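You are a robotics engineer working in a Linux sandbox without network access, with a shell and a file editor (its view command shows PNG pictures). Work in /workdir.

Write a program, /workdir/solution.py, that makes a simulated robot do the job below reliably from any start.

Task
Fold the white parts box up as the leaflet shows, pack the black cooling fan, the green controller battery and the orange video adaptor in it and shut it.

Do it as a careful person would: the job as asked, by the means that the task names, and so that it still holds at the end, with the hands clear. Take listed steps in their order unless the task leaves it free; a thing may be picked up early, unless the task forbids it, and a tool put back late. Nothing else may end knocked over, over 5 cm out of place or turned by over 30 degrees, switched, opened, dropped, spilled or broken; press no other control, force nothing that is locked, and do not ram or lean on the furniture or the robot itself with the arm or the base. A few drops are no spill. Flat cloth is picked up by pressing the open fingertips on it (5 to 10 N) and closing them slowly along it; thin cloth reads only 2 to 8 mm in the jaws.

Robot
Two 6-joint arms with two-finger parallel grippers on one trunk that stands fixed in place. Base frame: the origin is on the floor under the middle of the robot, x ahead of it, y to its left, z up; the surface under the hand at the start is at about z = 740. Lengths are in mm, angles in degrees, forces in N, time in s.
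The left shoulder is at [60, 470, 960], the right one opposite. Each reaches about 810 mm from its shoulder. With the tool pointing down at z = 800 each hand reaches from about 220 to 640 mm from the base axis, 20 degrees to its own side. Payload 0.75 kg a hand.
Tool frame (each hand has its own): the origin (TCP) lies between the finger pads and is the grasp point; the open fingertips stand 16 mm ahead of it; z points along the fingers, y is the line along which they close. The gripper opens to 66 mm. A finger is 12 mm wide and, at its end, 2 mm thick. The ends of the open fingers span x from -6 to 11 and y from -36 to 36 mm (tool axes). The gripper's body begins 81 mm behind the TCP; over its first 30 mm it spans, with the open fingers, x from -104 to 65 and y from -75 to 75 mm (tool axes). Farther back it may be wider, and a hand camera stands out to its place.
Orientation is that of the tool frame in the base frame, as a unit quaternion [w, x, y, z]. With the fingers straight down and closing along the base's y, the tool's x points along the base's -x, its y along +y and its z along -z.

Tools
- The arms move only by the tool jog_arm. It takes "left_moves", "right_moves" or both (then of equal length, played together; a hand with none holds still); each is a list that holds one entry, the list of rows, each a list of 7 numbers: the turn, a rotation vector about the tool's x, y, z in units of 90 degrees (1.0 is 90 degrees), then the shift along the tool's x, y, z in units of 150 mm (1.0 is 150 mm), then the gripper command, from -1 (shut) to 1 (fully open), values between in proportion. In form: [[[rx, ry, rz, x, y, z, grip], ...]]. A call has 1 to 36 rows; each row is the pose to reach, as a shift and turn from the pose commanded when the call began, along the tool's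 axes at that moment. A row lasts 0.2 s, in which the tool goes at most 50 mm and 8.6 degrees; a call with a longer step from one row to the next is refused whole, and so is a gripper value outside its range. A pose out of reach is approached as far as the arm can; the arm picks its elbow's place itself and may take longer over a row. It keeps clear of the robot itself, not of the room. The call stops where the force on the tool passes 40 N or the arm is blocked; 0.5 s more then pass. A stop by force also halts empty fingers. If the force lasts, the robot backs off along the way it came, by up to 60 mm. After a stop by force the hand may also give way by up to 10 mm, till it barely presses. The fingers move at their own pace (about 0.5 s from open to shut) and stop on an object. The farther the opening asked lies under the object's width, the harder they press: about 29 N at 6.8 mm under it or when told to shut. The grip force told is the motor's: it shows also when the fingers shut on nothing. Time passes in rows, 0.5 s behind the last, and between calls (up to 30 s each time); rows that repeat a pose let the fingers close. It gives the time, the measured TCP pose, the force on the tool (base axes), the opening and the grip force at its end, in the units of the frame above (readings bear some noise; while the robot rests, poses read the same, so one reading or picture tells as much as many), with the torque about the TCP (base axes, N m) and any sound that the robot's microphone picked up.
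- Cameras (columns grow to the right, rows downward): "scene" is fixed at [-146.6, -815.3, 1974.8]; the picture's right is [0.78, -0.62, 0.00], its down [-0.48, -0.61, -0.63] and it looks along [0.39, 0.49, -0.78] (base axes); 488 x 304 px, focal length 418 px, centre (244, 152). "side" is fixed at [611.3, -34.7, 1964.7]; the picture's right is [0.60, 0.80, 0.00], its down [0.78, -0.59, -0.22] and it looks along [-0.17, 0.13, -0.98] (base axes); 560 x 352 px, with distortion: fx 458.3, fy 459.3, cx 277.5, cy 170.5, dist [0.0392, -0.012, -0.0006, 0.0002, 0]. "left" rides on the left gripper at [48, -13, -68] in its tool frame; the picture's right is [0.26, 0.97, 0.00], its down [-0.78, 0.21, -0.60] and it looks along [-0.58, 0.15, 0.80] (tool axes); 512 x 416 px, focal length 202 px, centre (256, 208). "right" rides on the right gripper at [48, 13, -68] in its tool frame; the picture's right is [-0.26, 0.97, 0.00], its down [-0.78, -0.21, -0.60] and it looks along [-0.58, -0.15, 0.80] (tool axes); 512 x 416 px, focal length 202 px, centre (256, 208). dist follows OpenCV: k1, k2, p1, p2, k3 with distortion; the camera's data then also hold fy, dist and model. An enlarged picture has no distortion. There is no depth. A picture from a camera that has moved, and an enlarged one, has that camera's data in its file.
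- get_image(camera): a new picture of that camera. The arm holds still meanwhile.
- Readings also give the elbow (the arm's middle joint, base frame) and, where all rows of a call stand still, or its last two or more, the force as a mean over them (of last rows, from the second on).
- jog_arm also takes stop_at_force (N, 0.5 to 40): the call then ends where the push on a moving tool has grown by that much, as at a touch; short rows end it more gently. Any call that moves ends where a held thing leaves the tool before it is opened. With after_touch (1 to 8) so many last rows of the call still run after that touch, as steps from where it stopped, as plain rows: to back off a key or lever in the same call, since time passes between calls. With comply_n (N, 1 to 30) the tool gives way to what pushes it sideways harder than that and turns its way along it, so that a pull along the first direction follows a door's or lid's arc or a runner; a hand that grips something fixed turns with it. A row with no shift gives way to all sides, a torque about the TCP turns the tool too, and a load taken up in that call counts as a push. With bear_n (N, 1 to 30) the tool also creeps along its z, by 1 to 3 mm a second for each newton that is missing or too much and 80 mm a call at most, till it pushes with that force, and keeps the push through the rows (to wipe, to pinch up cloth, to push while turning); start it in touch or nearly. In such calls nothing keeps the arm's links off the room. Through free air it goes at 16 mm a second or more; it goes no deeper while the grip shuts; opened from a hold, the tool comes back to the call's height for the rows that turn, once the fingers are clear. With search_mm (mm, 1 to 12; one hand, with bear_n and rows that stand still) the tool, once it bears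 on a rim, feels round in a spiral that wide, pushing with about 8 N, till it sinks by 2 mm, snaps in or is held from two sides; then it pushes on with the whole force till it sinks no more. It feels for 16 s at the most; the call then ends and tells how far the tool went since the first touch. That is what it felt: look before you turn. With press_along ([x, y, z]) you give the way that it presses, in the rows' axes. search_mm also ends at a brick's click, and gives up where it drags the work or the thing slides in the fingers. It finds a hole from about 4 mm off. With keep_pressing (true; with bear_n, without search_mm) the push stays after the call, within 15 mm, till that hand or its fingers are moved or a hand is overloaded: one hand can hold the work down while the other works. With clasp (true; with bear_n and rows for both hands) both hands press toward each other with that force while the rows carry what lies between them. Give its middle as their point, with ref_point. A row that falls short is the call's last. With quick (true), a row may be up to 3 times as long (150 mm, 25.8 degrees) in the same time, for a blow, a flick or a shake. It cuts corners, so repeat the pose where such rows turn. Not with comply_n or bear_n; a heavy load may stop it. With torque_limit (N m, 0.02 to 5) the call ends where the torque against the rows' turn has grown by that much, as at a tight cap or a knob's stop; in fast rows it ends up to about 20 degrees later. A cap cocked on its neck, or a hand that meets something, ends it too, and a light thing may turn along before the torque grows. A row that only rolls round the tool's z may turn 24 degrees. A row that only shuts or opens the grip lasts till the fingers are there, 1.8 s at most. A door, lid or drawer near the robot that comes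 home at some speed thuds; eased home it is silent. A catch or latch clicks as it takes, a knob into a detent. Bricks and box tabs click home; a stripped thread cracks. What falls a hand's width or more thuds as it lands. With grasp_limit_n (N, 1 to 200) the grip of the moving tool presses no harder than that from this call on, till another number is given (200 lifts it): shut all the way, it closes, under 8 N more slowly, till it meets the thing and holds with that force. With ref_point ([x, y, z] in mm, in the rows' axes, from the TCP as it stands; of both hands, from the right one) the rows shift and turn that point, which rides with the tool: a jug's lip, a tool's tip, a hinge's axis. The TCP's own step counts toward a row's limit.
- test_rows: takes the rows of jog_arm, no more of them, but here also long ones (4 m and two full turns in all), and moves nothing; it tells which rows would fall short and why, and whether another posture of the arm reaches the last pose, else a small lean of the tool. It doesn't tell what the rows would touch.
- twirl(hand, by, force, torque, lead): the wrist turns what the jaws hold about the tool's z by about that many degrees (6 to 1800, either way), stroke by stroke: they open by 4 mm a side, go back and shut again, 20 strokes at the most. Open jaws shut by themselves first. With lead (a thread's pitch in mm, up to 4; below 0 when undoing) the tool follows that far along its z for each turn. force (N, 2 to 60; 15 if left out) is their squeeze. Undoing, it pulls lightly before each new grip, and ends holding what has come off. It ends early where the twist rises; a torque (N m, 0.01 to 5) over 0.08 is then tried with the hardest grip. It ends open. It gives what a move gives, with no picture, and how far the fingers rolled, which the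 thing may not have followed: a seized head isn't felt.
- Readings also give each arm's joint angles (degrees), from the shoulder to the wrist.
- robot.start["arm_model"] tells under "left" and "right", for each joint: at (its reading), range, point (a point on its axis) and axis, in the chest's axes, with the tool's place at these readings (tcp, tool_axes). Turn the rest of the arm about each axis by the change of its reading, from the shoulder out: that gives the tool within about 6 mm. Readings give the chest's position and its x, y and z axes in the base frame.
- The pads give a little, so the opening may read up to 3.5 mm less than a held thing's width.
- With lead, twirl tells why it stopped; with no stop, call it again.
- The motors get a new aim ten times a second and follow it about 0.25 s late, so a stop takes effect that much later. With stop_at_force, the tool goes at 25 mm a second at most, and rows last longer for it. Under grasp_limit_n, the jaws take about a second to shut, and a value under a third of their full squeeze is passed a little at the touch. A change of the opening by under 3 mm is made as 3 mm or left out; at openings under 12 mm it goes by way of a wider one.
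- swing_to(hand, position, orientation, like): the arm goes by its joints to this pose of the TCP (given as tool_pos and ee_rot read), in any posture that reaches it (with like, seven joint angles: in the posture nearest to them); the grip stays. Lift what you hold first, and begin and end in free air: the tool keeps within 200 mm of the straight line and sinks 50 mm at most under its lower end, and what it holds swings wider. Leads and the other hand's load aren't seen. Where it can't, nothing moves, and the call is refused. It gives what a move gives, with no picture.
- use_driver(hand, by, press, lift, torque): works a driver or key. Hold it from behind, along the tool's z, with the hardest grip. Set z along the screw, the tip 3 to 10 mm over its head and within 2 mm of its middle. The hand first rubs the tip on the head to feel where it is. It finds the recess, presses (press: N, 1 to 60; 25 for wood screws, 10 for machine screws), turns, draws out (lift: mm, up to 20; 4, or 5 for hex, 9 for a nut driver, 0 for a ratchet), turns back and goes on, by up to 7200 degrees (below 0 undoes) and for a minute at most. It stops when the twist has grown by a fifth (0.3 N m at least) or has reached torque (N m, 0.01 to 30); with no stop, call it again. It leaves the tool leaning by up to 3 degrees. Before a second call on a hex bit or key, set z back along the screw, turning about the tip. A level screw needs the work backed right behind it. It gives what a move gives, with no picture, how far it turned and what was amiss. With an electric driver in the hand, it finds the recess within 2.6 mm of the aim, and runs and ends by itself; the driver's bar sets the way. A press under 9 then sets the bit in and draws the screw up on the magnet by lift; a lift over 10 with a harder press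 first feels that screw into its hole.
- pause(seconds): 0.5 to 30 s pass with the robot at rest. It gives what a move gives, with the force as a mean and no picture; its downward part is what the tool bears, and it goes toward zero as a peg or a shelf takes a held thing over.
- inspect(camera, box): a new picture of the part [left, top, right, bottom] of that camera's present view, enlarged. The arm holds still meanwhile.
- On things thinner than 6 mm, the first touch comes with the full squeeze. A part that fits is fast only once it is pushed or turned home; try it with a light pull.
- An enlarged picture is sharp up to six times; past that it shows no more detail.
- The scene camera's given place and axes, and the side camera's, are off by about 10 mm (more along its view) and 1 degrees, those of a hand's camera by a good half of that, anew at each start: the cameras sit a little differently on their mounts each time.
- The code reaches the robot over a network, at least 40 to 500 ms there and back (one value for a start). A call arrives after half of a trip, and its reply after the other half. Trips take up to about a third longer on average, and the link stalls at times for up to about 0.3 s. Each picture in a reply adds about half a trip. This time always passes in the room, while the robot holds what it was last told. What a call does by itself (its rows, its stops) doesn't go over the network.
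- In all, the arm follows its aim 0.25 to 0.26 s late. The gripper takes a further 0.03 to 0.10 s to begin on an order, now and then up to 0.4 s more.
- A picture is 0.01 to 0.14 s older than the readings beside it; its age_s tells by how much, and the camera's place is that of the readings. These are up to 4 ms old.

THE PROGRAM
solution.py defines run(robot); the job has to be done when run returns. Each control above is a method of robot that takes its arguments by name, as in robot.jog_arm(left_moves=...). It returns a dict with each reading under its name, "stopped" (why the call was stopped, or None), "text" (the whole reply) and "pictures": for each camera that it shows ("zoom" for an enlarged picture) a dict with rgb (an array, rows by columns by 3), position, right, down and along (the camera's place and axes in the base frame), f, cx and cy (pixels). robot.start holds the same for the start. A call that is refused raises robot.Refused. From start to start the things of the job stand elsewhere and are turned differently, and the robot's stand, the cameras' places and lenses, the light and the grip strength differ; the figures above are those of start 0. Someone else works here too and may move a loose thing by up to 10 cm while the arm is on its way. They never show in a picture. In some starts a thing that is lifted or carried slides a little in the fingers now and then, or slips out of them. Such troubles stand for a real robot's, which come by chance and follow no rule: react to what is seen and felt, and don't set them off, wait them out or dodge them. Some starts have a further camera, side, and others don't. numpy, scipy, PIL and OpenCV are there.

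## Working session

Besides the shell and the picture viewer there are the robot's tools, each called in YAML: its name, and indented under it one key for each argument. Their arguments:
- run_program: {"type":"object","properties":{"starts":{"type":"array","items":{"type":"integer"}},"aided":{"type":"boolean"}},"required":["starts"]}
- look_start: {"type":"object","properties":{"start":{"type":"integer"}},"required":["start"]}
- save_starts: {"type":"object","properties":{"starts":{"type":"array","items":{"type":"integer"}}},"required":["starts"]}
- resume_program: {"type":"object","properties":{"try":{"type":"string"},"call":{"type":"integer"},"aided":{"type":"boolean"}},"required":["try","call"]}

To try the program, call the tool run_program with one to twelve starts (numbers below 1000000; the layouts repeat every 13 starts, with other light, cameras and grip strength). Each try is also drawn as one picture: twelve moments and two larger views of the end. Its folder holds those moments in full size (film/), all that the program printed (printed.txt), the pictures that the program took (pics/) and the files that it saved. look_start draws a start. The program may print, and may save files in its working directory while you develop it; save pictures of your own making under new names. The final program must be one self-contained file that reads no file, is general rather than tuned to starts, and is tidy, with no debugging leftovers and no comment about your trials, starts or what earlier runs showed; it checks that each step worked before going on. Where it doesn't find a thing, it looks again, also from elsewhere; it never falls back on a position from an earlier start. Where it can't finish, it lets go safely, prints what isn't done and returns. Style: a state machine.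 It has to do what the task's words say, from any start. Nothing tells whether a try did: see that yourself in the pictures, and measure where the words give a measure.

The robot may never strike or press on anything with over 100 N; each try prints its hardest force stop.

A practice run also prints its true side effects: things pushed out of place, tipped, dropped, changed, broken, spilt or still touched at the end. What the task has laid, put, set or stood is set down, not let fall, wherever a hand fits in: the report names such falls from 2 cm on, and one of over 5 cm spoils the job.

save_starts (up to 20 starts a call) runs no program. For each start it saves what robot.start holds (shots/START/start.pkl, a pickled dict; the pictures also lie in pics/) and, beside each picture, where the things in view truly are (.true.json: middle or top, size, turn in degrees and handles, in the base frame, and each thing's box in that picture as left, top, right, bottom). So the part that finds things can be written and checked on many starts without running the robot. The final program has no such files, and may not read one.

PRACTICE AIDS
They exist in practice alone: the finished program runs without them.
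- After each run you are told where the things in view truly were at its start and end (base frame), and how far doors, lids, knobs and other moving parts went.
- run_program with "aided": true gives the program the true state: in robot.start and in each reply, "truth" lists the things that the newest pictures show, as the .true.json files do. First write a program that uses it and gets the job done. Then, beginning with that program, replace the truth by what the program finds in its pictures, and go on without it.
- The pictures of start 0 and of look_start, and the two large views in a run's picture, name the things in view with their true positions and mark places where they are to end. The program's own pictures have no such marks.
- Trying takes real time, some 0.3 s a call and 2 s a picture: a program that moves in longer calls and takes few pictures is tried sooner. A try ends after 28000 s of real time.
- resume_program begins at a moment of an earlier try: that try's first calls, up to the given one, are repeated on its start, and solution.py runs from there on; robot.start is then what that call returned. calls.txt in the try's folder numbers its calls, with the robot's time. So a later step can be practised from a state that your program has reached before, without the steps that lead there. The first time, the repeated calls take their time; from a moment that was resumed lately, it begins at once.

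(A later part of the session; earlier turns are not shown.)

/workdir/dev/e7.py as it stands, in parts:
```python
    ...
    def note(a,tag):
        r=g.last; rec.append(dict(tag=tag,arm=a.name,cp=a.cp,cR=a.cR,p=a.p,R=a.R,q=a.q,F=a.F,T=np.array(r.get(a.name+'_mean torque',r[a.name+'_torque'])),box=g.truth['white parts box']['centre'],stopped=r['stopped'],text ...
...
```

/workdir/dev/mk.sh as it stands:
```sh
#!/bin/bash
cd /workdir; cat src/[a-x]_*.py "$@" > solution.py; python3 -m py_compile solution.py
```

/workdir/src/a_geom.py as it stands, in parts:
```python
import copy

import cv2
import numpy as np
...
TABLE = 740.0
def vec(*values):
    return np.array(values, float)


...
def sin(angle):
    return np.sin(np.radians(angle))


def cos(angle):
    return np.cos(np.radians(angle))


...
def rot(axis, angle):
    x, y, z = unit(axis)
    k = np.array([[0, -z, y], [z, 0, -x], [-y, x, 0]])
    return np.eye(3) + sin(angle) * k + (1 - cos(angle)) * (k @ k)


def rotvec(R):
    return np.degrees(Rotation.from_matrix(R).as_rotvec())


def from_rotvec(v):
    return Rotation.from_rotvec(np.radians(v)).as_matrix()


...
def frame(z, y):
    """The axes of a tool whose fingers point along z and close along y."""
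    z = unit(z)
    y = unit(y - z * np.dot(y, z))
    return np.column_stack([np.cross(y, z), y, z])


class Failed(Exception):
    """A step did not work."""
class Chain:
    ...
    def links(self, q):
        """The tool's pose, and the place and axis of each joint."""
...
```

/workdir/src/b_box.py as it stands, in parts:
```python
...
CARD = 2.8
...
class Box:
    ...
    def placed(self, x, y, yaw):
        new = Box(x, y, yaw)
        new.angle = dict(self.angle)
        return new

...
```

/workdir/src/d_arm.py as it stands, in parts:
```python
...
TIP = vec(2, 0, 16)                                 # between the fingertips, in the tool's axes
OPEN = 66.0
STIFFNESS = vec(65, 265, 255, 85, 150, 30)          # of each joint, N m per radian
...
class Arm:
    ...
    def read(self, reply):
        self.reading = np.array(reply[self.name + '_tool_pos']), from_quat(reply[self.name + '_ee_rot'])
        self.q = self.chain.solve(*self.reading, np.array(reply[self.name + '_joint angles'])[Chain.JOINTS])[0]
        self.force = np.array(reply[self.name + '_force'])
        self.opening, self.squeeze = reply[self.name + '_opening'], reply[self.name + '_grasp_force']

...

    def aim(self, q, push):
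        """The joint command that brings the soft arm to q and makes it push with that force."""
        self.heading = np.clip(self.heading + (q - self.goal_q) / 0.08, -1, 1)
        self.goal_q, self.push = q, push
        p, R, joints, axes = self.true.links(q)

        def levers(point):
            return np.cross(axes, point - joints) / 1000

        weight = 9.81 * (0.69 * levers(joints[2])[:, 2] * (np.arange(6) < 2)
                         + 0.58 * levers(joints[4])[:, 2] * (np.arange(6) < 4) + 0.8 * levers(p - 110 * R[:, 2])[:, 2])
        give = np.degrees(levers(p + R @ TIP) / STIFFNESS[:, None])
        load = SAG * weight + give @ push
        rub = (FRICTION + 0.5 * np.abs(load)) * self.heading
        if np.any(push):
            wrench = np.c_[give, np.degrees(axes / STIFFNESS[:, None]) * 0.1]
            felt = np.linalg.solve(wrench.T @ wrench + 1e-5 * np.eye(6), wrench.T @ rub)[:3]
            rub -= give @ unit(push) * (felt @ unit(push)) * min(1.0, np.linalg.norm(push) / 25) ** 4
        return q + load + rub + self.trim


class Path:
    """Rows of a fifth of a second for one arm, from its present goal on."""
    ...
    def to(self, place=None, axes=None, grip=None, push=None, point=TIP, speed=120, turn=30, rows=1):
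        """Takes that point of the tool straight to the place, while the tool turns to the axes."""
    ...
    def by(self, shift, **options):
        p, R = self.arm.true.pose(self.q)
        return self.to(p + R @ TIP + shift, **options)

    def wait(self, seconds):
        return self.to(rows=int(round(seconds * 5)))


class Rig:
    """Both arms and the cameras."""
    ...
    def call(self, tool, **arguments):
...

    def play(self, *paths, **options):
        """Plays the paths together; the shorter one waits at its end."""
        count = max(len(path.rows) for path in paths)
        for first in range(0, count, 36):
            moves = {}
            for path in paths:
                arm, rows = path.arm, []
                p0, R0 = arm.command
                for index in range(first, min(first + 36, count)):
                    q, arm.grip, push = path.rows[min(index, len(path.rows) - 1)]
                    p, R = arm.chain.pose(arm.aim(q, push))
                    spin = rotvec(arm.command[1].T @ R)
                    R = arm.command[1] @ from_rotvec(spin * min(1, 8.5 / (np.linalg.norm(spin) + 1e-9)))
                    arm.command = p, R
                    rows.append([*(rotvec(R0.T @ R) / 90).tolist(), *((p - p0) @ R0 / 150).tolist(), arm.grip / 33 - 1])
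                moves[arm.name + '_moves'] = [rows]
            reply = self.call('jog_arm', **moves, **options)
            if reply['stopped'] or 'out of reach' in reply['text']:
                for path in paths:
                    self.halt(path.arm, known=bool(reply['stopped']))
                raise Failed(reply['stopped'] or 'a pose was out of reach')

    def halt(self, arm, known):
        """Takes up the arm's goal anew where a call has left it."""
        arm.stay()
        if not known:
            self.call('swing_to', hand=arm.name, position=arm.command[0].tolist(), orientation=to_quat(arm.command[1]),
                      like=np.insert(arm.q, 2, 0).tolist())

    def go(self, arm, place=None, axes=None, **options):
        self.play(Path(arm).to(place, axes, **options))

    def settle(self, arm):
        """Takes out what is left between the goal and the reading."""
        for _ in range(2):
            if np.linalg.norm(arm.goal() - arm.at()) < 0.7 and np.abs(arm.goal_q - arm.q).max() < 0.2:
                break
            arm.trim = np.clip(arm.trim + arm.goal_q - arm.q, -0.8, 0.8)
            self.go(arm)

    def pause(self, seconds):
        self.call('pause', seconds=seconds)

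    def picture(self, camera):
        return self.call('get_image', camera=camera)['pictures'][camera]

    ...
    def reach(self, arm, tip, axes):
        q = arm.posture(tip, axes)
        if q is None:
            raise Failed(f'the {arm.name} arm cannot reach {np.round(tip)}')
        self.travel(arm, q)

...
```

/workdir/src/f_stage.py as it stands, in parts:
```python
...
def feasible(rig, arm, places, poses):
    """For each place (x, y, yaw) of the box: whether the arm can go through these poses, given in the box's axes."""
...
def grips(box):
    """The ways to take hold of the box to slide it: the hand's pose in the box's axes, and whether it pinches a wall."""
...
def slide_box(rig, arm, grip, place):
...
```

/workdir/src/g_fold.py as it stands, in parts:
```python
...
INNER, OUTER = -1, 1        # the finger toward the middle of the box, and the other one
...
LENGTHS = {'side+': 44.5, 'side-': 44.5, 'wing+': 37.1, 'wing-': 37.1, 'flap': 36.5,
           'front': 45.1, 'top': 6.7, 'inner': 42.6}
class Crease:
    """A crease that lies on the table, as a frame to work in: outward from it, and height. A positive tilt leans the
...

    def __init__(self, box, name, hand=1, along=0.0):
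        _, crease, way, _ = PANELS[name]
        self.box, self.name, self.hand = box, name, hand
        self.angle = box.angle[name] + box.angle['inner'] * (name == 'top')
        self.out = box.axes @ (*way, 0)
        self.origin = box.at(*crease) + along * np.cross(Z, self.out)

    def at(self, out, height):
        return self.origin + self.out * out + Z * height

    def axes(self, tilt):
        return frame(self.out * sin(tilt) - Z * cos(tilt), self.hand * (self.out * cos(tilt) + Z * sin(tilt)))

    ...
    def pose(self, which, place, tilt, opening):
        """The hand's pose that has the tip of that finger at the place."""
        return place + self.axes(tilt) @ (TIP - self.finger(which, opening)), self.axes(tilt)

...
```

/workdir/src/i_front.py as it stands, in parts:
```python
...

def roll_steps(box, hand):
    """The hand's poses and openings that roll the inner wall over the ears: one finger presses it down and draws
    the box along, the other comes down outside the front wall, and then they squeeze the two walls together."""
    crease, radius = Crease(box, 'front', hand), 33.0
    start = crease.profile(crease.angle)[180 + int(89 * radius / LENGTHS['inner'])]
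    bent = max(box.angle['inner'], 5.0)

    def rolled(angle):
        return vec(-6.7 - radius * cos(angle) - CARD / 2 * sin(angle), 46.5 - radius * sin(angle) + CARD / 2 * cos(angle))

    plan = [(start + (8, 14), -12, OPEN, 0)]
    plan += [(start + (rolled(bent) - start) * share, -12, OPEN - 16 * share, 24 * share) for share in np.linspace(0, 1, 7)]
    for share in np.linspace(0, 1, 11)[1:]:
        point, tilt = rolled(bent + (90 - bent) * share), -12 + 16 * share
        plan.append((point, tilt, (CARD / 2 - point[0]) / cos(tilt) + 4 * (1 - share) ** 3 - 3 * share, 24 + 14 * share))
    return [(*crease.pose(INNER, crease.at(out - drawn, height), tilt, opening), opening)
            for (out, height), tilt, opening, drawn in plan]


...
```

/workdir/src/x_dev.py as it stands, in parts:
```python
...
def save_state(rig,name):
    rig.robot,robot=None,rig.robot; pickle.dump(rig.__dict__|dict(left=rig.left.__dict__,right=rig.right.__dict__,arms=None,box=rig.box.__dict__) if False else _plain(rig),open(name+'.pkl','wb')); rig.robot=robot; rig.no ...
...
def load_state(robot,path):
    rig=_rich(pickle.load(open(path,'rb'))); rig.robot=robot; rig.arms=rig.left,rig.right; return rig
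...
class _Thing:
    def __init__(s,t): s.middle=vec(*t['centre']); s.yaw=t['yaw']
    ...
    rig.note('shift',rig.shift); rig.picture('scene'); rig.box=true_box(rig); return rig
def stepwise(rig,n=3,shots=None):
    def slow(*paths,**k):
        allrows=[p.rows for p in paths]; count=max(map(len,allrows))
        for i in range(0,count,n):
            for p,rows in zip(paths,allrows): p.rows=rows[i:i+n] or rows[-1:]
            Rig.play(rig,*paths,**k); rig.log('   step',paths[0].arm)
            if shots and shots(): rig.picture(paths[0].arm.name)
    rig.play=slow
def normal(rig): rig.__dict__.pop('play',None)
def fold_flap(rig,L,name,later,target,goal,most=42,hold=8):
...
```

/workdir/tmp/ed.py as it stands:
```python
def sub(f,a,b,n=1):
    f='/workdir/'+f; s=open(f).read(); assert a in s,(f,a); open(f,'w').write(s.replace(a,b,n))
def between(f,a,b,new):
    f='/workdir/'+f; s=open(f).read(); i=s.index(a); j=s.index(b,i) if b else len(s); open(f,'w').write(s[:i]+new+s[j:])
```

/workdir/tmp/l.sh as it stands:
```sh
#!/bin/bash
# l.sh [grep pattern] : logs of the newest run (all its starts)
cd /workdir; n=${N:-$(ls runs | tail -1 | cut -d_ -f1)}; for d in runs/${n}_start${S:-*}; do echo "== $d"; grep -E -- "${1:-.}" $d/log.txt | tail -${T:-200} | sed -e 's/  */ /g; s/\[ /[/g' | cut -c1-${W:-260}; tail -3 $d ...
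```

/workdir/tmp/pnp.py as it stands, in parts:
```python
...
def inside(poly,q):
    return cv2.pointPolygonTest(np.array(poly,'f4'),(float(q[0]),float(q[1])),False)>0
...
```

View /workdir/tmp/m.png

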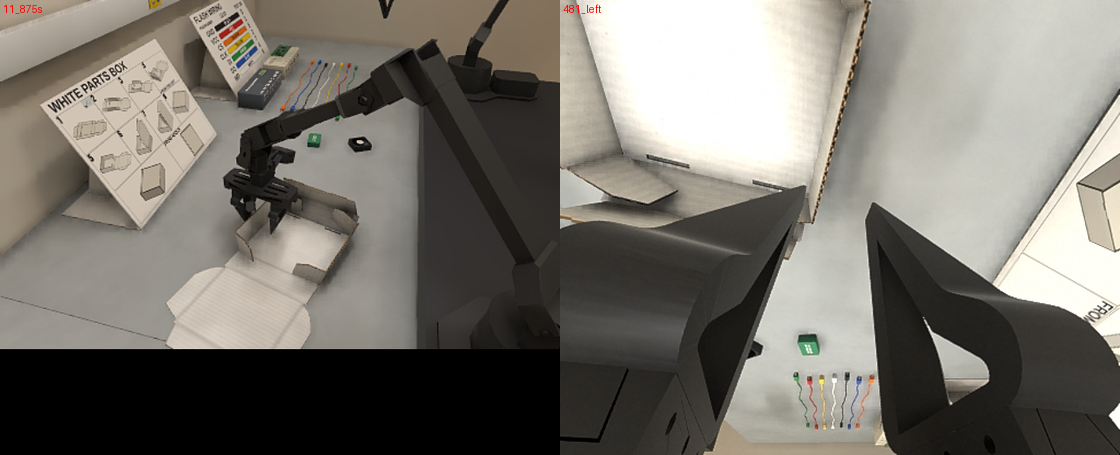

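```bash
cd /workdir; cat > tmp/e.py <<'E'
exec(open('/workdir/tmp/ed.py').read())
between('src/i_front.py','def roll_steps',None,'''def roll_steps(box, hand, lean):
    """The hand's poses, openings and pushes that roll the inner wall in. One finger pushes the front wall up by the
    inner wall, lays that over the ears and takes it down inside, while the other comes down outside."""
    crease, radius = Crease(box, 'front', hand, lean), 32.0
    front, top, inner = (box.angle[name] for name in ('front', 'top', 'inner'))

    def contact(*angles):
        headings = np.cumsum(angles)
        ways = np.c_[cos(headings), sin(headings)]
        normal = ways[2, ::-1] * (1, -1)
        return vec(0, CARD / 2) + vec(LENGTHS['front'], LENGTHS['top'], radius) @ ways + normal * CARD / 2, normal

    point, normal = contact(front, top, inner)
    plan = [(point + 14 * normal, normal, -14, OPEN, 0)]
    for share in np.linspace(0, 1, 7):
        plan.append((*contact(front + (92 - front) * share, top + 6 * share, inner), -14, OPEN - 12 * share, 4 * share))
    for share in np.linspace(0, 1, 4)[1:]:
        plan.append((*contact(92, top + 6 + (82 - top) * share, inner), -14, 54 - 10 * share, 5))
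    for share in np.linspace(0, 1, 11)[1:]:
        (point, normal), tilt = contact(90, 90, inner + (90 - inner) * share), -14 + 16 * share
        plan.append((point, vec(0, 1), tilt, (CARD / 2 - point[0]) / cos(tilt) + 1 - 4 * share, 7))
    return [(*crease.pose(INNER, crease.at(*point), tilt, opening), opening, -push * (crease.out * normal[0] + Z * normal[1]))
            for point, normal, tilt, opening, push in plan]


def hold_down(rig, arm, tip, axes):
    rig.reach(arm, tip + Z * 70, axes)
    rig.play(Path(arm).to(tip + Z * 6, grip=0, speed=80).to(tip, speed=25).to(push=-12 * Z))


def let_up(rig, arm):
    rig.play(Path(arm).to(push=np.zeros(3)).by(Z * 70))


def roll_in(rig, arm, hand, lean):
    (tip, axes, opening, _), *steps = roll_steps(rig.box, hand, lean)
    rig.play(Path(arm).to(tip, axes, grip=opening))
    rig.settle(arm)
    path = Path(arm)
    for tip, axes, opening, push in steps:
        path.to(tip, axes, grip=opening, push=push, rows=2)
    rig.play(path)
    rig.log('rolled', arm)
    rig.play(Path(arm).to(grip=0).by(-3 * Z, rows=3).wait(1))
    rig.log('squeezed', arm)
    rig.play(Path(arm).to(grip=24, push=np.zeros(3), rows=3).by(Z * 60))
    rig.log('released', arm)
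''')
sub('src/g_fold.py',"def __init__(self, box, name, hand=1, along=0.0):","def __init__(self, box, name, hand=1, lean=0.0):")
sub('src/g_fold.py',"self.box, self.name, self.hand = box, name, hand","self.box, self.name, self.hand, self.lean = box, name, hand, lean")
sub('src/g_fold.py',"box.at(*crease) + along * np.cross(Z, self.out)","box.at(*crease)")
sub('src/g_fold.py',"""        return frame(self.out * sin(tilt) - Z * cos(tilt), self.hand * (self.out * cos(tilt) + Z * sin(tilt)))""",
"""        upright = frame(self.out * sin(tilt) - Z * cos(tilt), self.hand * (self.out * cos(tilt) + Z * sin(tilt)))
        return upright @ rot(Y, self.lean)""")
E
python3 tmp/e.py
cat >> src/x_dev.py <<'E'
def move_to(rig,L,x,y,yaw=None,pick=None):
    here=vec(*rig.box.middle[:2],rig.box.yaw); end=vec(x,y,rig.box.yaw if yaw is None else yaw)
    way=here+(end-here)*np.linspace(0,1,6)[:,None]
    g=[g for g in grips(rig.box) if feasible(rig,L,way[1:],[g[:2]]).all() and (pick is None or g[0][0]*pick>0)][0]
    slide_box(rig,L,g,end); rig.locate(L); rig.log('slid')
def show(rig,tag): rig.picture('scene'); rig.shown={}; rig.log(tag)
def here(rig): return vec(*rig.box.middle[:2],rig.box.yaw)[None]
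E
cat > dev/f6.py <<'E'
@guarded
def run(robot):
    rig=load_state(robot,'/workdir/runs/042_start1/front.pkl'); L,R=rig.arms
    rig.locate(L)
    move_to(rig,L,380,200,-14,1); move_to(rig,L,375,85,-14,-1)
    hold_down(rig,L,rig.box.at(0,170,CARD),frame(-Z,Y)); rig.locate(L); show(rig,'held'); rig.log('held',L)
    flat=rig.box.placed(0,0,0)
    ok=[(h,l) for l in(0,10,-10,20,-20,30,-30) for h in(1,-1) if feasible(rig,R,here(rig),[(s[0]-Z*TABLE,s[1]) for s in roll_steps(flat,h,l)]).all()]
    rig.note(ok); hand,lean=ok[0]; rig.choice=ok[0]
    tip,axes,w,_=roll_steps(rig.box,hand,lean)[0]; rig.reach(R,tip+Z*25,axes); rig.locate(R); save_state(rig,'ready')
    stepwise(rig,4,lambda:True); roll_in(rig,R,hand,lean); normal(rig); rig.locate(R); show(rig,'end'); save_state(rig,'rolled')
E
dev/mk.sh dev/f6.py
```

```text
(no output)
```

resume_program:
  try: "042_start1"
  call: 422
  aided: true

```text
start 1: the program ran to its end; ended at 913 s after 47 calls; force stops 0; side effects: parts box front is still touched; parts box inner is still touched; parts box lid is still touched; picture: runs/044_start1/film.png
truly, at the start (base frame, mm): white parts box middle [445.0, 85.0, 741.0], turned 8.0 degrees; black cooling fan middle [330.0, -191.0, 748.0], turned -58.0 degrees; white parts box inside top [445.0, 86.0, 743.0], turned 8.0 degrees; green controller battery middle [455.0, -177.0, 748.0], turned 96.0 degrees; orange video adaptor middle [597.0, -122.0, 748.0], turned -104.0 degrees; white parts box left side middle [337.0, 69.0, 741.0], turned to 0.0 degrees (shut 90.0, open 0.0); white parts box left back ear middle [323.0, 167.0, 741.0], turned to 0.0 degrees (shut 90.0, open 0.0); white parts box left front ear middle [351.0, -32.0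, 741.0], turned to -0.0 degrees (shut 90.0, open 0.0); white parts box back wall middle [431.0, 183.0, 741.0], turned to -0.0 degrees (shut 90.0, open 0.0); white parts box front wall middle [459.0, -14.0, 741.0], turned to -0.0 degrees (shut 90.0, open 0.0); white parts box wall top middle [463.0, -39.0, 741.0], turned to -0.0 degrees (shut 90.0, open 0.0); white parts box left lid wing middle [319.0, 265.0, 741.0], turned to 0.0 degrees (shut 90.0, open 0.0); white parts box inner wall middle [466.0, -65.0, 741.0], turned to 0.0 degrees (shut 90.0, open 0.0); white parts box lid middle [418.0, 276.0, 741.0], turned to 0.0 degrees (shut 90.0, open 0.0); white parts box right side middle [553.0, 100.0, 741.0], turned to 0.0 degrees (shut 90.0, open 0.0); white parts box right back ear middle [539.0, 198.0, 741.0], turned to 0.0 degrees (shut 90.0, open 0.0)
truly, at the end (base frame, mm): white parts box middle [374.0, 102.0, 742.0], turned -13.0 degrees; black cooling fan middle [330.0, -191.0, 748.0], turned -58.0 degrees; white parts box inside top [374.0, 104.0, 743.0], turned -13.0 degrees; green controller battery middle [455.0, -177.0, 748.0], turned 96.0 degrees; orange video adaptor middle [597.0, -122.0, 748.0], turned -104.0 degrees; white parts box inner wall middle [358.0, 34.0, 765.0], turned to 98.3 degrees (shut 90.0, open 0.0); white parts box front wall middle [357.0, 27.0, 764.0], turned to 89.9 degrees (shut 90.0, open 0.0); white parts box wall top middle [357.0, 31.0, 787.0], turned to 82.3 degrees (shut 90.0, open 0.0); white parts box lid middle [418.0, 290.0, 742.0], turned to 0.4 degrees (shut 90.0, open 0.0); white parts box back wall middle [397.0, 199.0, 742.0], turned to -0.5 degrees (shut 90.0, open 0.0); white parts box right back ear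 middle [455.0, 169.0, 764.0], turned to 66.6 degrees (shut 90.0, open 0.0); white parts box left back ear middle [332.0, 194.0, 764.0], turned to 75.3 degrees (shut 90.0, open 0.0); white parts box left lid wing middle [323.0, 316.0, 742.0], turned to 0.3 degrees (shut 90.0, open 0.0); white parts box right lid wing middle [515.0, 270.0, 742.0], turned to 0.4 degrees (shut 90.0, open 0.0); white parts box left side middle [290.0, 122.0, 764.0], turned to 89.8 degrees (shut 90.0, open 0.0); white parts box right side middle [458.0, 82.0, 764.0], turned to 89.7 degrees (shut 90.0, open 0.0)
truly, parts that move: white parts box left side turns from 90 (shut) to 0 (open) degrees: 0 at the start, 0 to 89.8 on the way, 89.8 at the end; white parts box left back ear turns from 90 (shut) to 0 (open) degrees: 0 at the start, 0 to 75.5 on the way, 75.3 at the end; white parts box left front ear turns from 90 (shut) to 0 (open) degrees: -0 at the start, -0 to 93.6 on the way, 89.6 at the end; white parts box back wall turns from 90 (shut) to 0 (open) degrees: -0 at the start, -2.5 to 0.1 on the way, -0.5 at the end; white parts box front wall turns from 90 (shut) to 0 (open) degrees: -0 at the start, -0 to 89.9 on the way, 89.9 at the end; white parts box wall top turns from 90 (shut) to 0 (open) degrees: -0 at the start, -0 to 97.6 on the way, 82.3 at the end; white parts box left lid wing turns from 90 (shut) to 0 (open) degrees: 0 at the start, 0 to 0.3 on the way, 0.3 at the end; white parts box inner wall turns from 90 (shut) to 0 (open) degrees: 0 at the start, 0 to 114 on the way, 98.3 at the end
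FAILED stopped in row 4 (right hand): the held thing left the tool; the commanded pose is now the measured one
```

```bash
cd /workdir; tmp/l.sh
```

```text
== runs/044_start1
864s #429 slid: [388, 203, 741] -14 side+=80 front ear+=80 front=52
874s #434 slid: [374, 95, 742] -13 side-=80 front ear-=80
881s #439 held: [374, 95, 742] -13 side+=80 side-=80 front ear+=79 front ear-=80 back ear+=67 back ear-=76
881s #439 held: [374, 95, 742] -13 | l e[-0.9 -2. 1.2] F[1 0 2] w0.0 g22.5
881s [(1, 0), (-1, 0), (1, 10), (-1, -10), (1, 20), (-1, -20), (1, 30), (-1, -30)]
887s saved ready after call 442
889s #443 step: [374, 95, 742] -13 front=51 top=61 inner=2 | r e[1.5 3.4 7.6] F[1 2 3] w66.1 g0.1
890s #445 step: [374, 95, 742] -13 | r e[0.9 0.6 0.9] F[0 2 4] w66.1 g0.0
891s #447 step: [374, 95, 742] -13 | r e[-0.4 -0. -1.4] F[0 2 3] w66.1 g0.0
893s #449 step: [375, 99, 741] -13 top=66 | r e[1.2 -1.5 -0.3] F[-7 -10 1] w66.1 g0.0
895s #451 step: [377, 109, 741] -13 front=53 top=74 | r e[0.4 -1.5 -1.5] F[-6 -11 2] w61.7 g0.1
896s #453 step: [378, 113, 741] -13 front ear+=81 front=58 top=86 inner=4 | r e[0.3 -1.6 -2.5] F[-8 -12 3] w55.6 g0.1
898s #455 step: [378, 113, 741] -13 front ear+=94 front ear-=94 front=68 top=88 inner=6 | r e[1. 0.5 0.3] F[-6 -10 6] w50.6 g0.8
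900s #457 step: [378, 113, 741] -13 front ear+=92 front ear-=92 front=66 top=98 inner=10 | r e[1.5 1.5 0.9] F[4 5 9] w42.7 g0.1
902s #459 step: [378, 113, 741] -13 top=95 inner=14 | r e[2. 3.2 9.2] F[-6 -9 13] w41.4 g2.4
905s #461 step: [378, 113, 741] -13 front=71 top=87 inner=25 | r e[2.8 5.5 15.5] F[-3 -4 19] w35.5 g4.1
907s #463 step: [378, 113, 741] -13 front=74 top=76 inner=41 | r e[3.4 8.8 20.8] F[-8 -11 22] w31.0 g14.5
909s #465 step: [378, 113, 741] -13 front ear+=89 front ear-=89 front=78 top=55 inner=72 | r e[4.1 11.5 24.3] F[-7 -9 21] w23.8 g20.6
910s #467 step: [378, 112, 742] -13 t1 front=84 top=23 inner=114 back=-2 lid=2 | r e[4.7 15.6 25.2] F[-6 -7 19] w16.6 g23.3
910s #468 rolled: [378, 112, 742] -13 t1 | r e[4.7 15.6 25.2] F[-6 -7 19] w16.6 g23.3
 !! heard: click, click
 !! stopped in row 4 (right hand): the held thing left the tool; the commanded pose is now the measured one
FAILED stopped in row 4 (right hand): the held thing left the tool; the commanded pose is now the measured one
```

```bash
cd /workdir; cat > tmp/e.py <<'E'
exec(open('/workdir/tmp/ed.py').read())
between('src/i_front.py','def roll_steps','def hold_down','''# The angles of the front wall, its top and the inner wall as that rolls over the ears, and the hand's tilt
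ROLL = ((64, 100, 8, -18), (71, 87, 25, -16), (74, 76, 41, -14), (78, 60, 68, -10), (84, 55, 90, -5), (90, 70, 100, 0))


def roll_steps(box, hand, lean):
    """The hand's poses and pushes that roll the inner wall in: one finger lays it on the ears and takes it down
    inside, while the other holds the front wall."""
    crease = Crease(box, 'front', hand, lean)

    def contact(*angles):
        headings = np.cumsum(angles)
        ways = np.c_[cos(headings), sin(headings)]
        joints = vec(0, CARD / 2) + np.cumsum(vec(LENGTHS['front'], LENGTHS['top'], 33)[:, None] * ways, 0)
        return joints[2] + ways[2, ::-1] * (1, -1) * CARD / 2, joints[0]

    start, level = contact(*(box.angle[name] for name in ('front', 'top', 'inner')))[0], contact(*ROLL[0][:3])[0]
    plan = [(start + (10, 12), ROLL[0][3], OPEN, 0)]
    plan += [(start + (level - start) * share, ROLL[0][3], OPEN - 14 * share, 8 * share) for share in np.linspace(0, 1, 6)]
    for share in np.arange(0, len(ROLL) - 0.9, 0.5):
        *angles, tilt = (np.interp(share, np.arange(len(ROLL)), column) for column in zip(*ROLL))
        point, corner = contact(*angles)
        plan.append((point, tilt, (corner - point + (CARD / 2, 0)) @ (cos(tilt), sin(tilt)), 13))
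    return [(*crease.pose(INNER, crease.at(*point), tilt, opening), opening, push) for point, tilt, opening, push in plan]


''')
between('src/i_front.py','def roll_in',None,'''def roll_in(rig, arm, hand, lean):
    (tip, axes, opening, _), *steps = roll_steps(rig.box, hand, lean)
    rig.play(Path(arm).to(tip, axes, grip=opening))
    rig.settle(arm)
    path = Path(arm)
    for tip, axes, opening, push in steps:
        path.to(tip, axes, grip=opening - 2, push=-push * Z, rows=2)
    rig.play(path)
    rig.log('rolled', arm)
    rig.play(Path(arm).to(grip=0).wait(1))
    rig.log('squeezed', arm)
    rig.play(Path(arm).to(grip=24, push=np.zeros(3), rows=3).by(Z * 60))
    rig.log('released', arm)
''')
between('src/d_arm.py','    def play(self','    def halt','''    def play(self, path, **options):
        """Plays the path. What shifts between the jaws as the card folds is no reason to stop."""
        arm, waiting = path.arm, list(path.rows)
        while waiting:
            (p0, R0), rows = arm.command, []
            for q, arm.grip, push in waiting[:36]:
                p, R = arm.chain.pose(arm.aim(q, push))
                spin = rotvec(arm.command[1].T @ R)
                R = arm.command[1] @ from_rotvec(spin * min(1, 8.5 / (np.linalg.norm(spin) + 1e-9)))
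                p = arm.command[0] + (p - arm.command[0]) * min(1, 49 / (np.linalg.norm(p - arm.command[0]) + 1e-9))
                arm.command = p, R
                rows.append([*(rotvec(R0.T @ R) / 90).tolist(), *((p - p0) @ R0 / 150).tolist(), arm.grip / 33 - 1])
            reply = self.call('jog_arm', **{arm.name + '_moves': [rows]}, **options)
            shifted = re.search(r'in row (\\d+).*held thing left', reply['stopped'] or '')
            if shifted:
                arm.command = arm.reading
            elif reply['stopped'] or 'out of reach' in reply['text']:
                self.halt(arm, known=bool(reply['stopped']))
                raise Failed(reply['stopped'] or 'a pose was out of reach')
            waiting = waiting[max(1, int(shifted[1]) - 1) if shifted else 36:]

''')
sub('src/a_geom.py','import copy\n','import copy\nimport re\n')
between('src/x_dev.py','def stepwise','def normal','''def stepwise(rig,n=3,shots=None):
    def slow(p,**k):
        rows=p.rows
        for i in range(0,len(rows),n):
            p.rows=rows[i:i+n]; Rig.play(rig,p,**k); rig.log('   step',p.arm)
            if shots and shots(): rig.picture(p.arm.name)
    rig.play=slow
''')
E
python3 tmp/e.py
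cat > dev/f7.py <<'E'
@guarded
def run(robot):
    rig=load_state(robot,'/workdir/runs/044_start1/ready.pkl'); L,R=rig.arms
    let_up(rig,L); rig.locate(R); hand,lean=rig.choice
    stepwise(rig,4); roll_in(rig,R,hand,lean); normal(rig); rig.locate(R); show(rig,'end'); save_state(rig,'rolled')
E
dev/mk.sh dev/f7.py
```

```text
(no output)
```

resume_program:
  try: "044_start1"
  call: 442
  aided: true

```text
start 1: the program ran to its end; ended at 913 s after 22 calls; force stops 0; side effects: none; picture: runs/045_start1/film.png
truly, at the start (base frame, mm): white parts box middle [445.0, 85.0, 741.0], turned 8.0 degrees; black cooling fan middle [330.0, -191.0, 748.0], turned -58.0 degrees; white parts box inside top [445.0, 86.0, 743.0], turned 8.0 degrees; green controller battery middle [455.0, -177.0, 748.0], turned 96.0 degrees; orange video adaptor middle [597.0, -122.0, 748.0], turned -104.0 degrees; white parts box left side middle [337.0, 69.0, 741.0], turned to 0.0 degrees (shut 90.0, open 0.0); white parts box left back ear middle [323.0, 167.0, 741.0], turned to 0.0 degrees (shut 90.0, open 0.0); white parts box left front ear middle [351.0, -32.0, 741.0], turned to -0.0 degrees (shut 90.0, open 0.0); white parts box back wall middle [431.0, 183.0, 741.0], turned to -0.0 degrees (shut 90.0, open 0.0); white parts box front wall middle [459.0, -14.0, 741.0], turned to -0.0 degrees (shut 90.0, open 0.0); white parts box wall top middle [463.0, -39.0, 741.0], turned to -0.0 degrees (shut 90.0, open 0.0); white parts box left lid wing middle [319.0, 265.0, 741.0], turned to 0.0 degrees (shut 90.0, open 0.0); white parts box inner wall middle [466.0, -65.0, 741.0], turned to 0.0 degrees (shut 90.0, open 0.0); white parts box lid middle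 [418.0, 276.0, 741.0], turned to 0.0 degrees (shut 90.0, open 0.0); white parts box right side middle [553.0, 100.0, 741.0], turned to 0.0 degrees (shut 90.0, open 0.0); white parts box right back ear middle [539.0, 198.0, 741.0], turned to 0.0 degrees (shut 90.0, open 0.0)
truly, at the end (base frame, mm): white parts box middle [378.0, 110.0, 741.0], turned -14.0 degrees; black cooling fan middle [330.0, -191.0, 748.0], turned -58.0 degrees; white parts box inside top [378.0, 112.0, 743.0], turned -14.0 degrees; green controller battery middle [455.0, -177.0, 748.0], turned 96.0 degrees; orange video adaptor middle [597.0, -122.0, 748.0], turned -104.0 degrees; white parts box inner wall middle [358.0, 28.0, 800.0], turned to 4.0 degrees (shut 90.0, open 0.0); white parts box wall top middle [354.0, 11.0, 780.0], turned to 74.1 degrees (shut 90.0, open 0.0); white parts box front wall middle [357.0, 22.0, 760.0], turned to 53.2 degrees (shut 90.0, open 0.0); white parts box left front ear middle [299.0, 49.0, 768.0], turned to 80.4 degrees (shut 90.0, open 0.0); white parts box right front ear middle [420.0, 20.0, 768.0], turned to 80.4 degrees (shut 90.0, open 0.0); white parts box lid middle [423.0, 298.0, 741.0], turned to 0.0 degrees (shut 90.0, open 0.0); white parts box back wall middle [401.0, 207.0, 741.0], turned to -0.0 degrees (shut 90.0, open 0.0); white parts box right back ear middle [463.0, 175.0, 767.0], turned to 66.7 degrees (shut 90.0, open 0.0); white parts box left back ear middle [333.0, 203.0, 768.0], turned to 75.4 degrees (shut 90.0, open 0.0); white parts box left side middle [290.0, 131.0, 764.0], turned to 80.5 degrees (shut 90.0, open 0.0); white parts box right side middle [466.0, 89.0, 764.0], turned to 80.4 degrees (shut 90.0, open 0.0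)
truly, parts that move: white parts box left side turns from 90 (shut) to 0 (open) degrees: 0 at the start, 0 to 90.2 on the way, 80.5 at the end; white parts box left back ear turns from 90 (shut) to 0 (open) degrees: 0 at the start, 0 to 75.5 on the way, 75.4 at the end; white parts box left front ear turns from 90 (shut) to 0 (open) degrees: -0 at the start, -0 to 102.5 on the way, 80.4 at the end; white parts box back wall turns from 90 (shut) to 0 (open) degrees: -0 at the start, -1.5 to 0.1 on the way, -0 at the end; white parts box front wall turns from 90 (shut) to 0 (open) degrees: -0 at the start, -0 to 68.5 on the way, 53.2 at the end; white parts box wall top turns from 90 (shut) to 0 (open) degrees: -0 at the start, -0 to 99.5 on the way, 74.1 at the end; white parts box left lid wing turns from 90 (shut) to 0 (open) degrees: 0 at the start, 0 to 0.3 on the way, 0.3 at the end; white parts box inner wall turns from 90 (shut) to 0 (open) degrees: 0 at the start, 0 to 13.5 on the way, 4 at the end
```

```bash
cd /workdir; tmp/l.sh
```

```text
== runs/045_start1
891s #446 step: [374, 95, 742] -13 front=51 top=61 inner=2 | r e[4. 3.1 8.5] F[0 0 4] w66.1 g0.0
892s #447 step: [374, 95, 742] -13 | r e[0. -0.4 0.6] F[1 2 4] w66.1 g0.0
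892s #448 step: [374, 95, 742] -13 | r e[-2.6 -1.9 -4.1] F[-6 -8 1] w66.1 g0.1
894s #449 step: [374, 95, 742] -13 top=69 | r e[0.4 -1.9 -1.4] F[-7 -9 3] w60.8 g0.0
896s #450 step: [374, 95, 742] -13 front ear+=81 front=54 top=90 inner=5 | r e[0.6 -2.6 -2.9] F[-7 -10 4] w54.7 g0.2
898s #451 step: [374, 95, 741] -13 side+=87 side-=87 front ear+=98 front ear-=98 front=68 top=96 | r e[0.9 -1.1 -0.1] F[-6 -9 7] w49.3 g1.4
900s #452 step: [377, 101, 741] -13 side+=90 side-=90 front ear+=93 front ear-=93 front=63 top=99 inner=9 | r e[1.9 -2.2 -1. ] F[-6 -11 14] w39.1 g0.6
901s #453 step: [378, 105, 741] -12 front ear+=96 front ear-=96 | r e[3. -1.9 2.2] F[-7 -13 18] w38.7 g0.1
903s #454 step: [379, 106, 741] -13 front ear+=99 front ear-=99 inner=11 | r e[3.2 -0.4 6.6] F[-7 -13 19] w35.3 g0.1
904s #455 step: [379, 107, 741] -13 front ear+=103 front ear-=102 front=65 top=96 inner=14 | r e[4.1 1.5 14.7] F[-10 -16 24] w31.9 g6.2
906s #456 step: [380, 109, 741] -13 inner=12 | r e[6. 8.8 25. ] F[-10 -17 28] w18.7 g0.0
907s #457 step: [380, 109, 741] -13 front ear+=100 front ear-=100 | r e[7.2 13.1 29.3] F[-9 -15 28] w13.9 g2.5
907s #457 rolled: [380, 109, 741] -13 | r e[7.2 13.1 29.3] F[-9 -15 28] w13.9 g2.5
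908s #458 step: [378, 105, 743] -13 t1 front ear+=92 front ear-=92 | r e[6.6 14.8 29.9] F[-3 -6 28] w0.0 g22.8
909s #459 step: [378, 105, 742] -13 t1 front ear+=90 front ear-=89 top=98 | r e[6.7 14.9 29.8] F[-3 -3 29] w0.0 g22.8
909s #459 squeezed: [378, 105, 742] -13 t1 | r e[6.7 14.9 29.8] F[-3 -3 29] w0.0 g22.8
911s #460 step: [379, 109, 742] -13 front ear+=88 front=63 top=100 inner=9 | r e[4. 6.6 10.7] F[8 12 0] w24.5 g0.7
912s #461 step: [378, 110, 741] -14 side+=81 side-=81 front ear+=81 front ear-=81 front=54 top=74 inner=4 | r e[1.2 1.5 -0.2] F[4 7 -5] w24.5 g0.1
912s #461 released: [378, 110, 741] -14 | r e[1.2 1.5 -0.2] F[4 7 -5] w24.5 g0.1
912s #464 end: [378, 110, 741] -14 side+=80 side-=80 front ear+=80 front ear-=80 back ear+=67 back ear-=75 front=53 top=74 inner=4
912s saved rolled after call 464
```

```bash
cd /workdir; cp src/i_front.py tmp/i_front_onearm.py; cat > tmp/e.py <<'E'
exec(open('/workdir/tmp/ed.py').read())
between('src/i_front.py','# The angles of','def hold_down','''def roll_steps(box, hand, lean):
    """The hand's poses, openings and pushes that roll the inner wall in. One finger pushes the front wall up by the
    inner wall, lays that over the ears and takes it down inside, while the other comes down outside."""
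    crease, radius = Crease(box, 'front', hand, lean), 34.0
    front, top, inner = (box.angle[name] for name in ('front', 'top', 'inner'))

    def contact(*angles):
        headings = np.cumsum(angles)
        ways = np.c_[cos(headings), sin(headings)]
        normal = ways[2, ::-1] * (1, -1)
        return vec(0, CARD / 2) + vec(LENGTHS['front'], LENGTHS['top'], radius) @ ways + normal * CARD / 2, normal

    point, normal = contact(front, top, inner)
    plan = [(point + 14 * normal, normal, -14, OPEN, 0)]
    for share in np.linspace(0, 1, 7):
        plan.append((*contact(front + (92 - front) * share, top + 6 * share, inner), -14, OPEN - 12 * share, 4 * share))
    for share in np.linspace(0, 1, 4)[1:]:
        plan.append((*contact(92, top + 6 + (82 - top) * share, inner), -14, 54 - 8 * share, 5))
    for share in np.linspace(0, 1, 11)[1:]:
        (point, normal), tilt = contact(90, 90, inner + (90 - inner) * share), -14 + 16 * share
        plan.append((point, vec(0, 1), tilt, (CARD / 2 - point[0]) / cos(tilt) + 1 - 4 * share, 7))
    return [(*crease.pose(INNER, crease.at(*point), tilt, opening), opening, -push * (crease.out * normal[0] + Z * normal[1]))
            for point, normal, tilt, opening, push in plan]


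''')
sub('src/i_front.py',"grip=opening - 2, push=-push * Z","grip=opening, push=push")
E
python3 tmp/e.py
cat > dev/f7.py <<'E'
@guarded
def run(robot):
    rig=load_state(robot,'/workdir/runs/044_start1/ready.pkl'); L,R=rig.arms
    rig.pause(0.5); rig.log('a',L); rig.note(L.push, L.command[0]-L.reading[0], L.trim)
    rig.play(Path(L).wait(0.6)); rig.log('b',L)
    rig.play(Path(L).to(push=-18*Z)); rig.log('c',L); rig.note(L.command[0]-L.reading[0]); rig.pause(2); rig.log('d',L); rig.picture('left'); rig.log('e',L)
    rig.locate(R); hand,lean=rig.choice
    stepwise(rig,4); roll_in(rig,R,hand,lean); normal(rig); rig.log('L',L); rig.locate(R); show(rig,'end'); save_state(rig,'rolled')
E
dev/mk.sh dev/f7.py
```

```text
(no output)
```

resume_program:
  try: "044_start1"
  call: 442
  aided: true

```text
start 1: the program ran to its end; ended at 913 s after 19 calls; force stops 1, the hardest at 40 N; side effects: parts box inner is still touched; parts box lid is still touched; picture: runs/046_start1/film.png
truly, at the start (base frame, mm): white parts box middle [445.0, 85.0, 741.0], turned 8.0 degrees; black cooling fan middle [330.0, -191.0, 748.0], turned -58.0 degrees; white parts box inside top [445.0, 86.0, 743.0], turned 8.0 degrees; green controller battery middle [455.0, -177.0, 748.0], turned 96.0 degrees; orange video adaptor middle [597.0, -122.0, 748.0], turned -104.0 degrees; white parts box left side middle [337.0, 69.0, 741.0], turned to 0.0 degrees (shut 90.0, open 0.0); white parts box left back ear middle [323.0, 167.0, 741.0], turned to 0.0 degrees (shut 90.0, open 0.0); white parts box left front ear middle [351.0, -32.0, 741.0], turned to -0.0 degrees (shut 90.0, open 0.0); white parts box back wall middle [431.0, 183.0, 741.0],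 turned to -0.0 degrees (shut 90.0, open 0.0); white parts box front wall middle [459.0, -14.0, 741.0], turned to -0.0 degrees (shut 90.0, open 0.0); white parts box wall top middle [463.0, -39.0, 741.0], turned to -0.0 degrees (shut 90.0, open 0.0); white parts box left lid wing middle [319.0, 265.0, 741.0], turned to 0.0 degrees (shut 90.0, open 0.0); white parts box inner wall middle [466.0, -65.0, 741.0], turned to 0.0 degrees (shut 90.0, open 0.0); white parts box lid middle [418.0, 276.0, 741.0], turned to 0.0 degrees (shut 90.0, open 0.0); white parts box right side middle [553.0, 100.0, 741.0], turned to 0.0 degrees (shut 90.0, open 0.0); white parts box right back ear middle [539.0, 198.0, 741.0], turned to 0.0 degrees (shut 90.0, open 0.0)
truly, at the end (base frame, mm): white parts box middle [375.0, 97.0, 741.0], turned -13.0 degrees; black cooling fan middle [330.0, -191.0, 748.0], turned -58.0 degrees; white parts box inside top [375.0, 98.0, 743.0], turned -13.0 degrees; green controller battery middle [455.0, -177.0, 748.0], turned 96.0 degrees; orange video adaptor middle [597.0, -122.0, 748.0], turned -104.0 degrees; white parts box inner wall middle [363.0, 41.0, 786.0], turned to 4.5 degrees (shut 90.0, open 0.0); white parts box wall top middle [357.0, 16.0, 786.0], turned to 97.8 degrees (shut 90.0, open 0.0); white parts box lid middle [418.0, 285.0, 741.0], turned to 0.0 degrees (shut 90.0, open 0.0); white parts box front wall middle [357.0, 17.0, 764.0], turned to 78.0 degrees (shut 90.0, open 0.0); white parts box left front ear middle [303.0, 44.0, 764.0], turned to 102.7 degrees (shut 90.0, open 0.0); white parts box back wall middle [397.0, 193.0, 741.0], turned to -0.0 degrees (shut 90.0, open 0.0); white parts box right front ear middle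 [418.0, 19.0, 764.0], turned to 104.0 degrees (shut 90.0, open 0.0); white parts box right lid wing middle [515.0, 266.0, 742.0], turned to 0.4 degrees (shut 90.0, open 0.0); white parts box left lid wing middle [322.0, 310.0, 742.0], turned to 0.3 degrees (shut 90.0, open 0.0); white parts box right back ear middle [455.0, 164.0, 764.0], turned to 66.7 degrees (shut 90.0, open 0.0); white parts box left back ear middle [332.0, 188.0, 764.0], turned to 75.4 degrees (shut 90.0, open 0.0)
truly, parts that move: white parts box left side turns from 90 (shut) to 0 (open) degrees: 0 at the start, 0 to 0 on the way, 0 at the end; white parts box left back ear turns from 90 (shut) to 0 (open) degrees: 0 at the start, 0 to 75.5 on the way, 75.4 at the end; white parts box left front ear turns from 90 (shut) to 0 (open) degrees: -0 at the start, -0 to 102.7 on the way, 102.7 at the end; white parts box back wall turns from 90 (shut) to 0 (open) degrees: -0 at the start, -0 to -0 on the way, -0 at the end; white parts box front wall turns from 90 (shut) to 0 (open) degrees: -0 at the start, -0 to 78 on the way, 78 at the end; white parts box wall top turns from 90 (shut) to 0 (open) degrees: -0 at the start, -0 to 100.6 on the way, 97.8 at the end; white parts box left lid wing turns from 90 (shut) to 0 (open) degrees: 0 at the start, 0 to 0.3 on the way, 0.3 at the end; white parts box inner wall turns from 90 (shut) to 0 (open) degrees: 0 at the start, 0 to 4.5 on the way, 4.5 at the end
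FAILED stopped in row 4 (right hand): the force on the tool passed its limit at 40 N (the readings are from after the stop); the commanded pose is now the measured one
```

```bash
cd /workdir; tmp/l.sh
```

```text
== runs/046_start1
889s #443 a: [374, 95, 742] -13 front=51 top=61 inner=2 | l e[-2.5 -1.1 -0.2] F[0 0 2] w0.0 g22.7
889s [0. 0. -12.] [-1.5 4.4 -4.9] [0. 0. 0. 0. 0. 0.]
890s #444 b: [374, 95, 742] -13 | l e[-2.8 -1. -0.4] F[-1 0 2] w0.0 g22.3
891s #445 c: [374, 95, 741] -13 | l e[-3.5 -0.4 -1.4] F[2 -2 11] w0.0 g22.8
891s [-4.6 6.1 -9.2]
894s #446 d: [374, 95, 741] -13 | l e[-3.5 -0.4 -1.3] F[0 0 10] w0.0 g22.5
894s #447 e: [374, 95, 741] -13 | l e[-3.5 -0.4 -1.3] F[0 0 10] w0.0 g22.5
895s #450 step: [374, 95, 741] -13 | r e[0.9 2.5 7.7] F[0 1 4] w66.1 g0.0
896s #451 step: [374, 95, 741] -13 | r e[-0.3 0.3 -1.4] F[-3 -3 2] w66.1 g0.1
897s #452 step: [374, 95, 741] -13 | r e[-0.2 -0.8 -1.6] F[-2 -3 0] w66.1 g0.1
899s #453 step: [374, 95, 742] -13 top=68 | r e[2.2 -1.5 1.4] F[-7 -10 1] w66.1 g0.0
900s #454 step: [374, 95, 741] -13 front=54 top=72 | r e[1.5 1. 1.4] F[-7 -10 2] w61.7 g0.1
902s #455 step: [374, 95, 741] -13 | r e[0.6 -0.6 -0.6] F[-7 -11 2] w55.8 g0.1
904s #456 step: [374, 95, 741] -13 front ear+=84 front ear-=83 front=58 top=88 | r e[0.5 -0.4 2.9] F[-7 -13 7] w52.9 g0.7
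905s #457 step: [374, 95, 741] -13 front ear+=102 front ear-=101 front=72 top=93 | r e[1.5 5. 12.5] F[-6 -9 15] w47.0 g0.0
907s #458 step: [374, 96, 741] -13 front ear+=98 front ear-=96 top=101 | r e[1.9 4.7 17.2] F[-10 -14 20] w41.0 g0.8
909s #459 step: [374, 96, 741] -13 front ear+=100 front ear-=98 front=74 | r e[1.8 5.5 23.5] F[-13 -18 26] w36.5 g3.1
910s #460 step: [375, 96, 741] -13 front ear+=104 front ear-=102 front=76 top=99 inner=4 | r e[3. 7.4 28.4] F[-11 -16 29] w28.8 g2.8
 !! stopped in row 4 (right hand): the force on the tool passed its limit at 40 N (the readings are from after the stop); the commanded pose is now the measured one
FAILED stopped in row 4 (right hand): the force on the tool passed its limit at 40 N (the readings are from after the stop); the commanded pose is now the measured one
```

```bash
cd /workdir; cat > tmp/e.py <<'E'
exec(open('/workdir/tmp/ed.py').read())
between('src/i_front.py','def roll_steps',None,'''def roll_steps(box, hand, lean):
    """The hand's poses, openings and pushes that roll the inner wall in. The outer finger pushes the front wall
    upright and holds it; the inner one lays the inner wall over the ears and takes it down inside."""
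    crease, front, bent = Crease(box, 'front', hand, lean), box.angle['front'], box.angle['top'] + box.angle['inner']
    steps = []

    def wall(angle, length):
        return vec(cos(angle), sin(angle)) * length + vec(sin(angle), 1 - cos(angle)) * CARD / 2

    def roof(top, inner, off=0.0):
        way = vec(cos(90 + top + inner), sin(90 + top + inner))
        return (vec(-sin(top), cos(top)) * LENGTHS['top'] + (0, LENGTHS['front'] + CARD / 2)
                + 34 * way + way[::-1] * (1, -1) * (CARD / 2 + off))

    for point, push in [(wall(front, 36) + (13, rise), 0) for rise in (45, 0)] + [
            (wall(front + (93 - front) * share, 36), 5 * share) for share in np.linspace(0, 1, 5)]:
        steps.append((*crease.pose(OUTER, crease.at(*point), -42, OPEN), OPEN, -push * crease.out))
    inward = [(roof(min(bent, 75), 0, 8), 36, 0)] + [(roof(top, 0), 36, 3) for top in np.linspace(min(bent, 75), 90, 4)]
    inward += [(roof(90, inner), 36 - 22 * inner / 90, 8) for inner in np.linspace(0, 90, 10)[1:]]
    for point, height, push in inward:
        across = (CARD / 2 - 2 * (height > 30), height) - point
        tilt, opening = np.degrees(np.arctan2(across[1], across[0])), np.linalg.norm(across)
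        tilt, opening = (tilt, opening) if tilt < 0 else (0, across[0])
        steps.append((*crease.pose(INNER, crease.at(*point), tilt, opening), opening,
                      -push * Z - crease.out * 5 * (height > 30)))
    return steps


def bear(rig, arm, force):
    """Presses down till the motors read about that force."""
    rig.go(arm, push=-force * Z)
    for _ in range(3):
        if abs(force - arm.force[2]) < 3:
            break
        arm.trim = arm.trim - arm.give(arm.goal_q)[:, 2] * np.clip(0.7 * (force - arm.force[2]), -8, 8)
        rig.go(arm)


def hold_down(rig, arm, tip, axes):
    rig.reach(arm, tip + Z * 70, axes)
    rig.play(Path(arm).to(tip + Z * 6, grip=0, speed=80).to(tip, speed=25))
    bear(rig, arm, 18)


def let_up(rig, arm):
    rig.play(Path(arm).to(push=np.zeros(3)).by(Z * 70))


def roll_in(rig, arm, hand, lean):
    (above, axes, opening, _), (beside, *_), *steps = roll_steps(rig.box, hand, lean)
    rig.play(Path(arm).to(above, axes, grip=opening).to(beside, speed=80))
    rig.settle(arm)
    path = Path(arm)
    for tip, axes, opening, push in steps:
        path.to(tip, axes, grip=opening, push=push, rows=2)
    rig.play(path)
    rig.log('rolled', arm)
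    rig.play(Path(arm).to(grip=0).wait(1))
    rig.log('squeezed', arm)
    rig.play(Path(arm).to(grip=24, push=np.zeros(3), rows=3).by(Z * 60))
    rig.log('released', arm)
''')
sub('src/d_arm.py','''    def aim(self''','''    def give(self, q):
        """By how many degrees each joint gives for a newton at the fingertips, along each axis of the room."""
        p, R, joints, axes = self.true.links(q)
        return np.degrees(np.cross(axes, p + R @ TIP - joints) / 1000 / STIFFNESS[:, None])

    def aim(self''')
sub('src/d_arm.py',"give = np.degrees(levers(p + R @ TIP) / STIFFNESS[:, None])","give = self.give(q)")
E
python3 tmp/e.py
cat > dev/f7.py <<'E'
@guarded
def run(robot):
    rig=load_state(robot,'/workdir/runs/044_start1/ready.pkl'); L,R=rig.arms
    bear(rig,L,18); rig.log('c',L)
    rig.locate(R); flat=rig.box.placed(0,0,0)
    ok=[(h,l) for l in(0,10,-10,20,-20,30,-30) for h in(1,-1) if feasible(rig,R,here(rig),[(s[0]-Z*TABLE,s[1]) for s in roll_steps(flat,h,l)]).all()]
    rig.note(ok); hand,lean=ok[0]
    tip,axes,w,_=roll_steps(rig.box,hand,lean)[0]; rig.reach(R,tip+Z*15,axes)
    stepwise(rig,4); roll_in(rig,R,hand,lean); normal(rig); rig.log('L',L); rig.locate(R); show(rig,'end'); save_state(rig,'rolled')
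E
dev/mk.sh dev/f7.py
```

```text
(no output)
```

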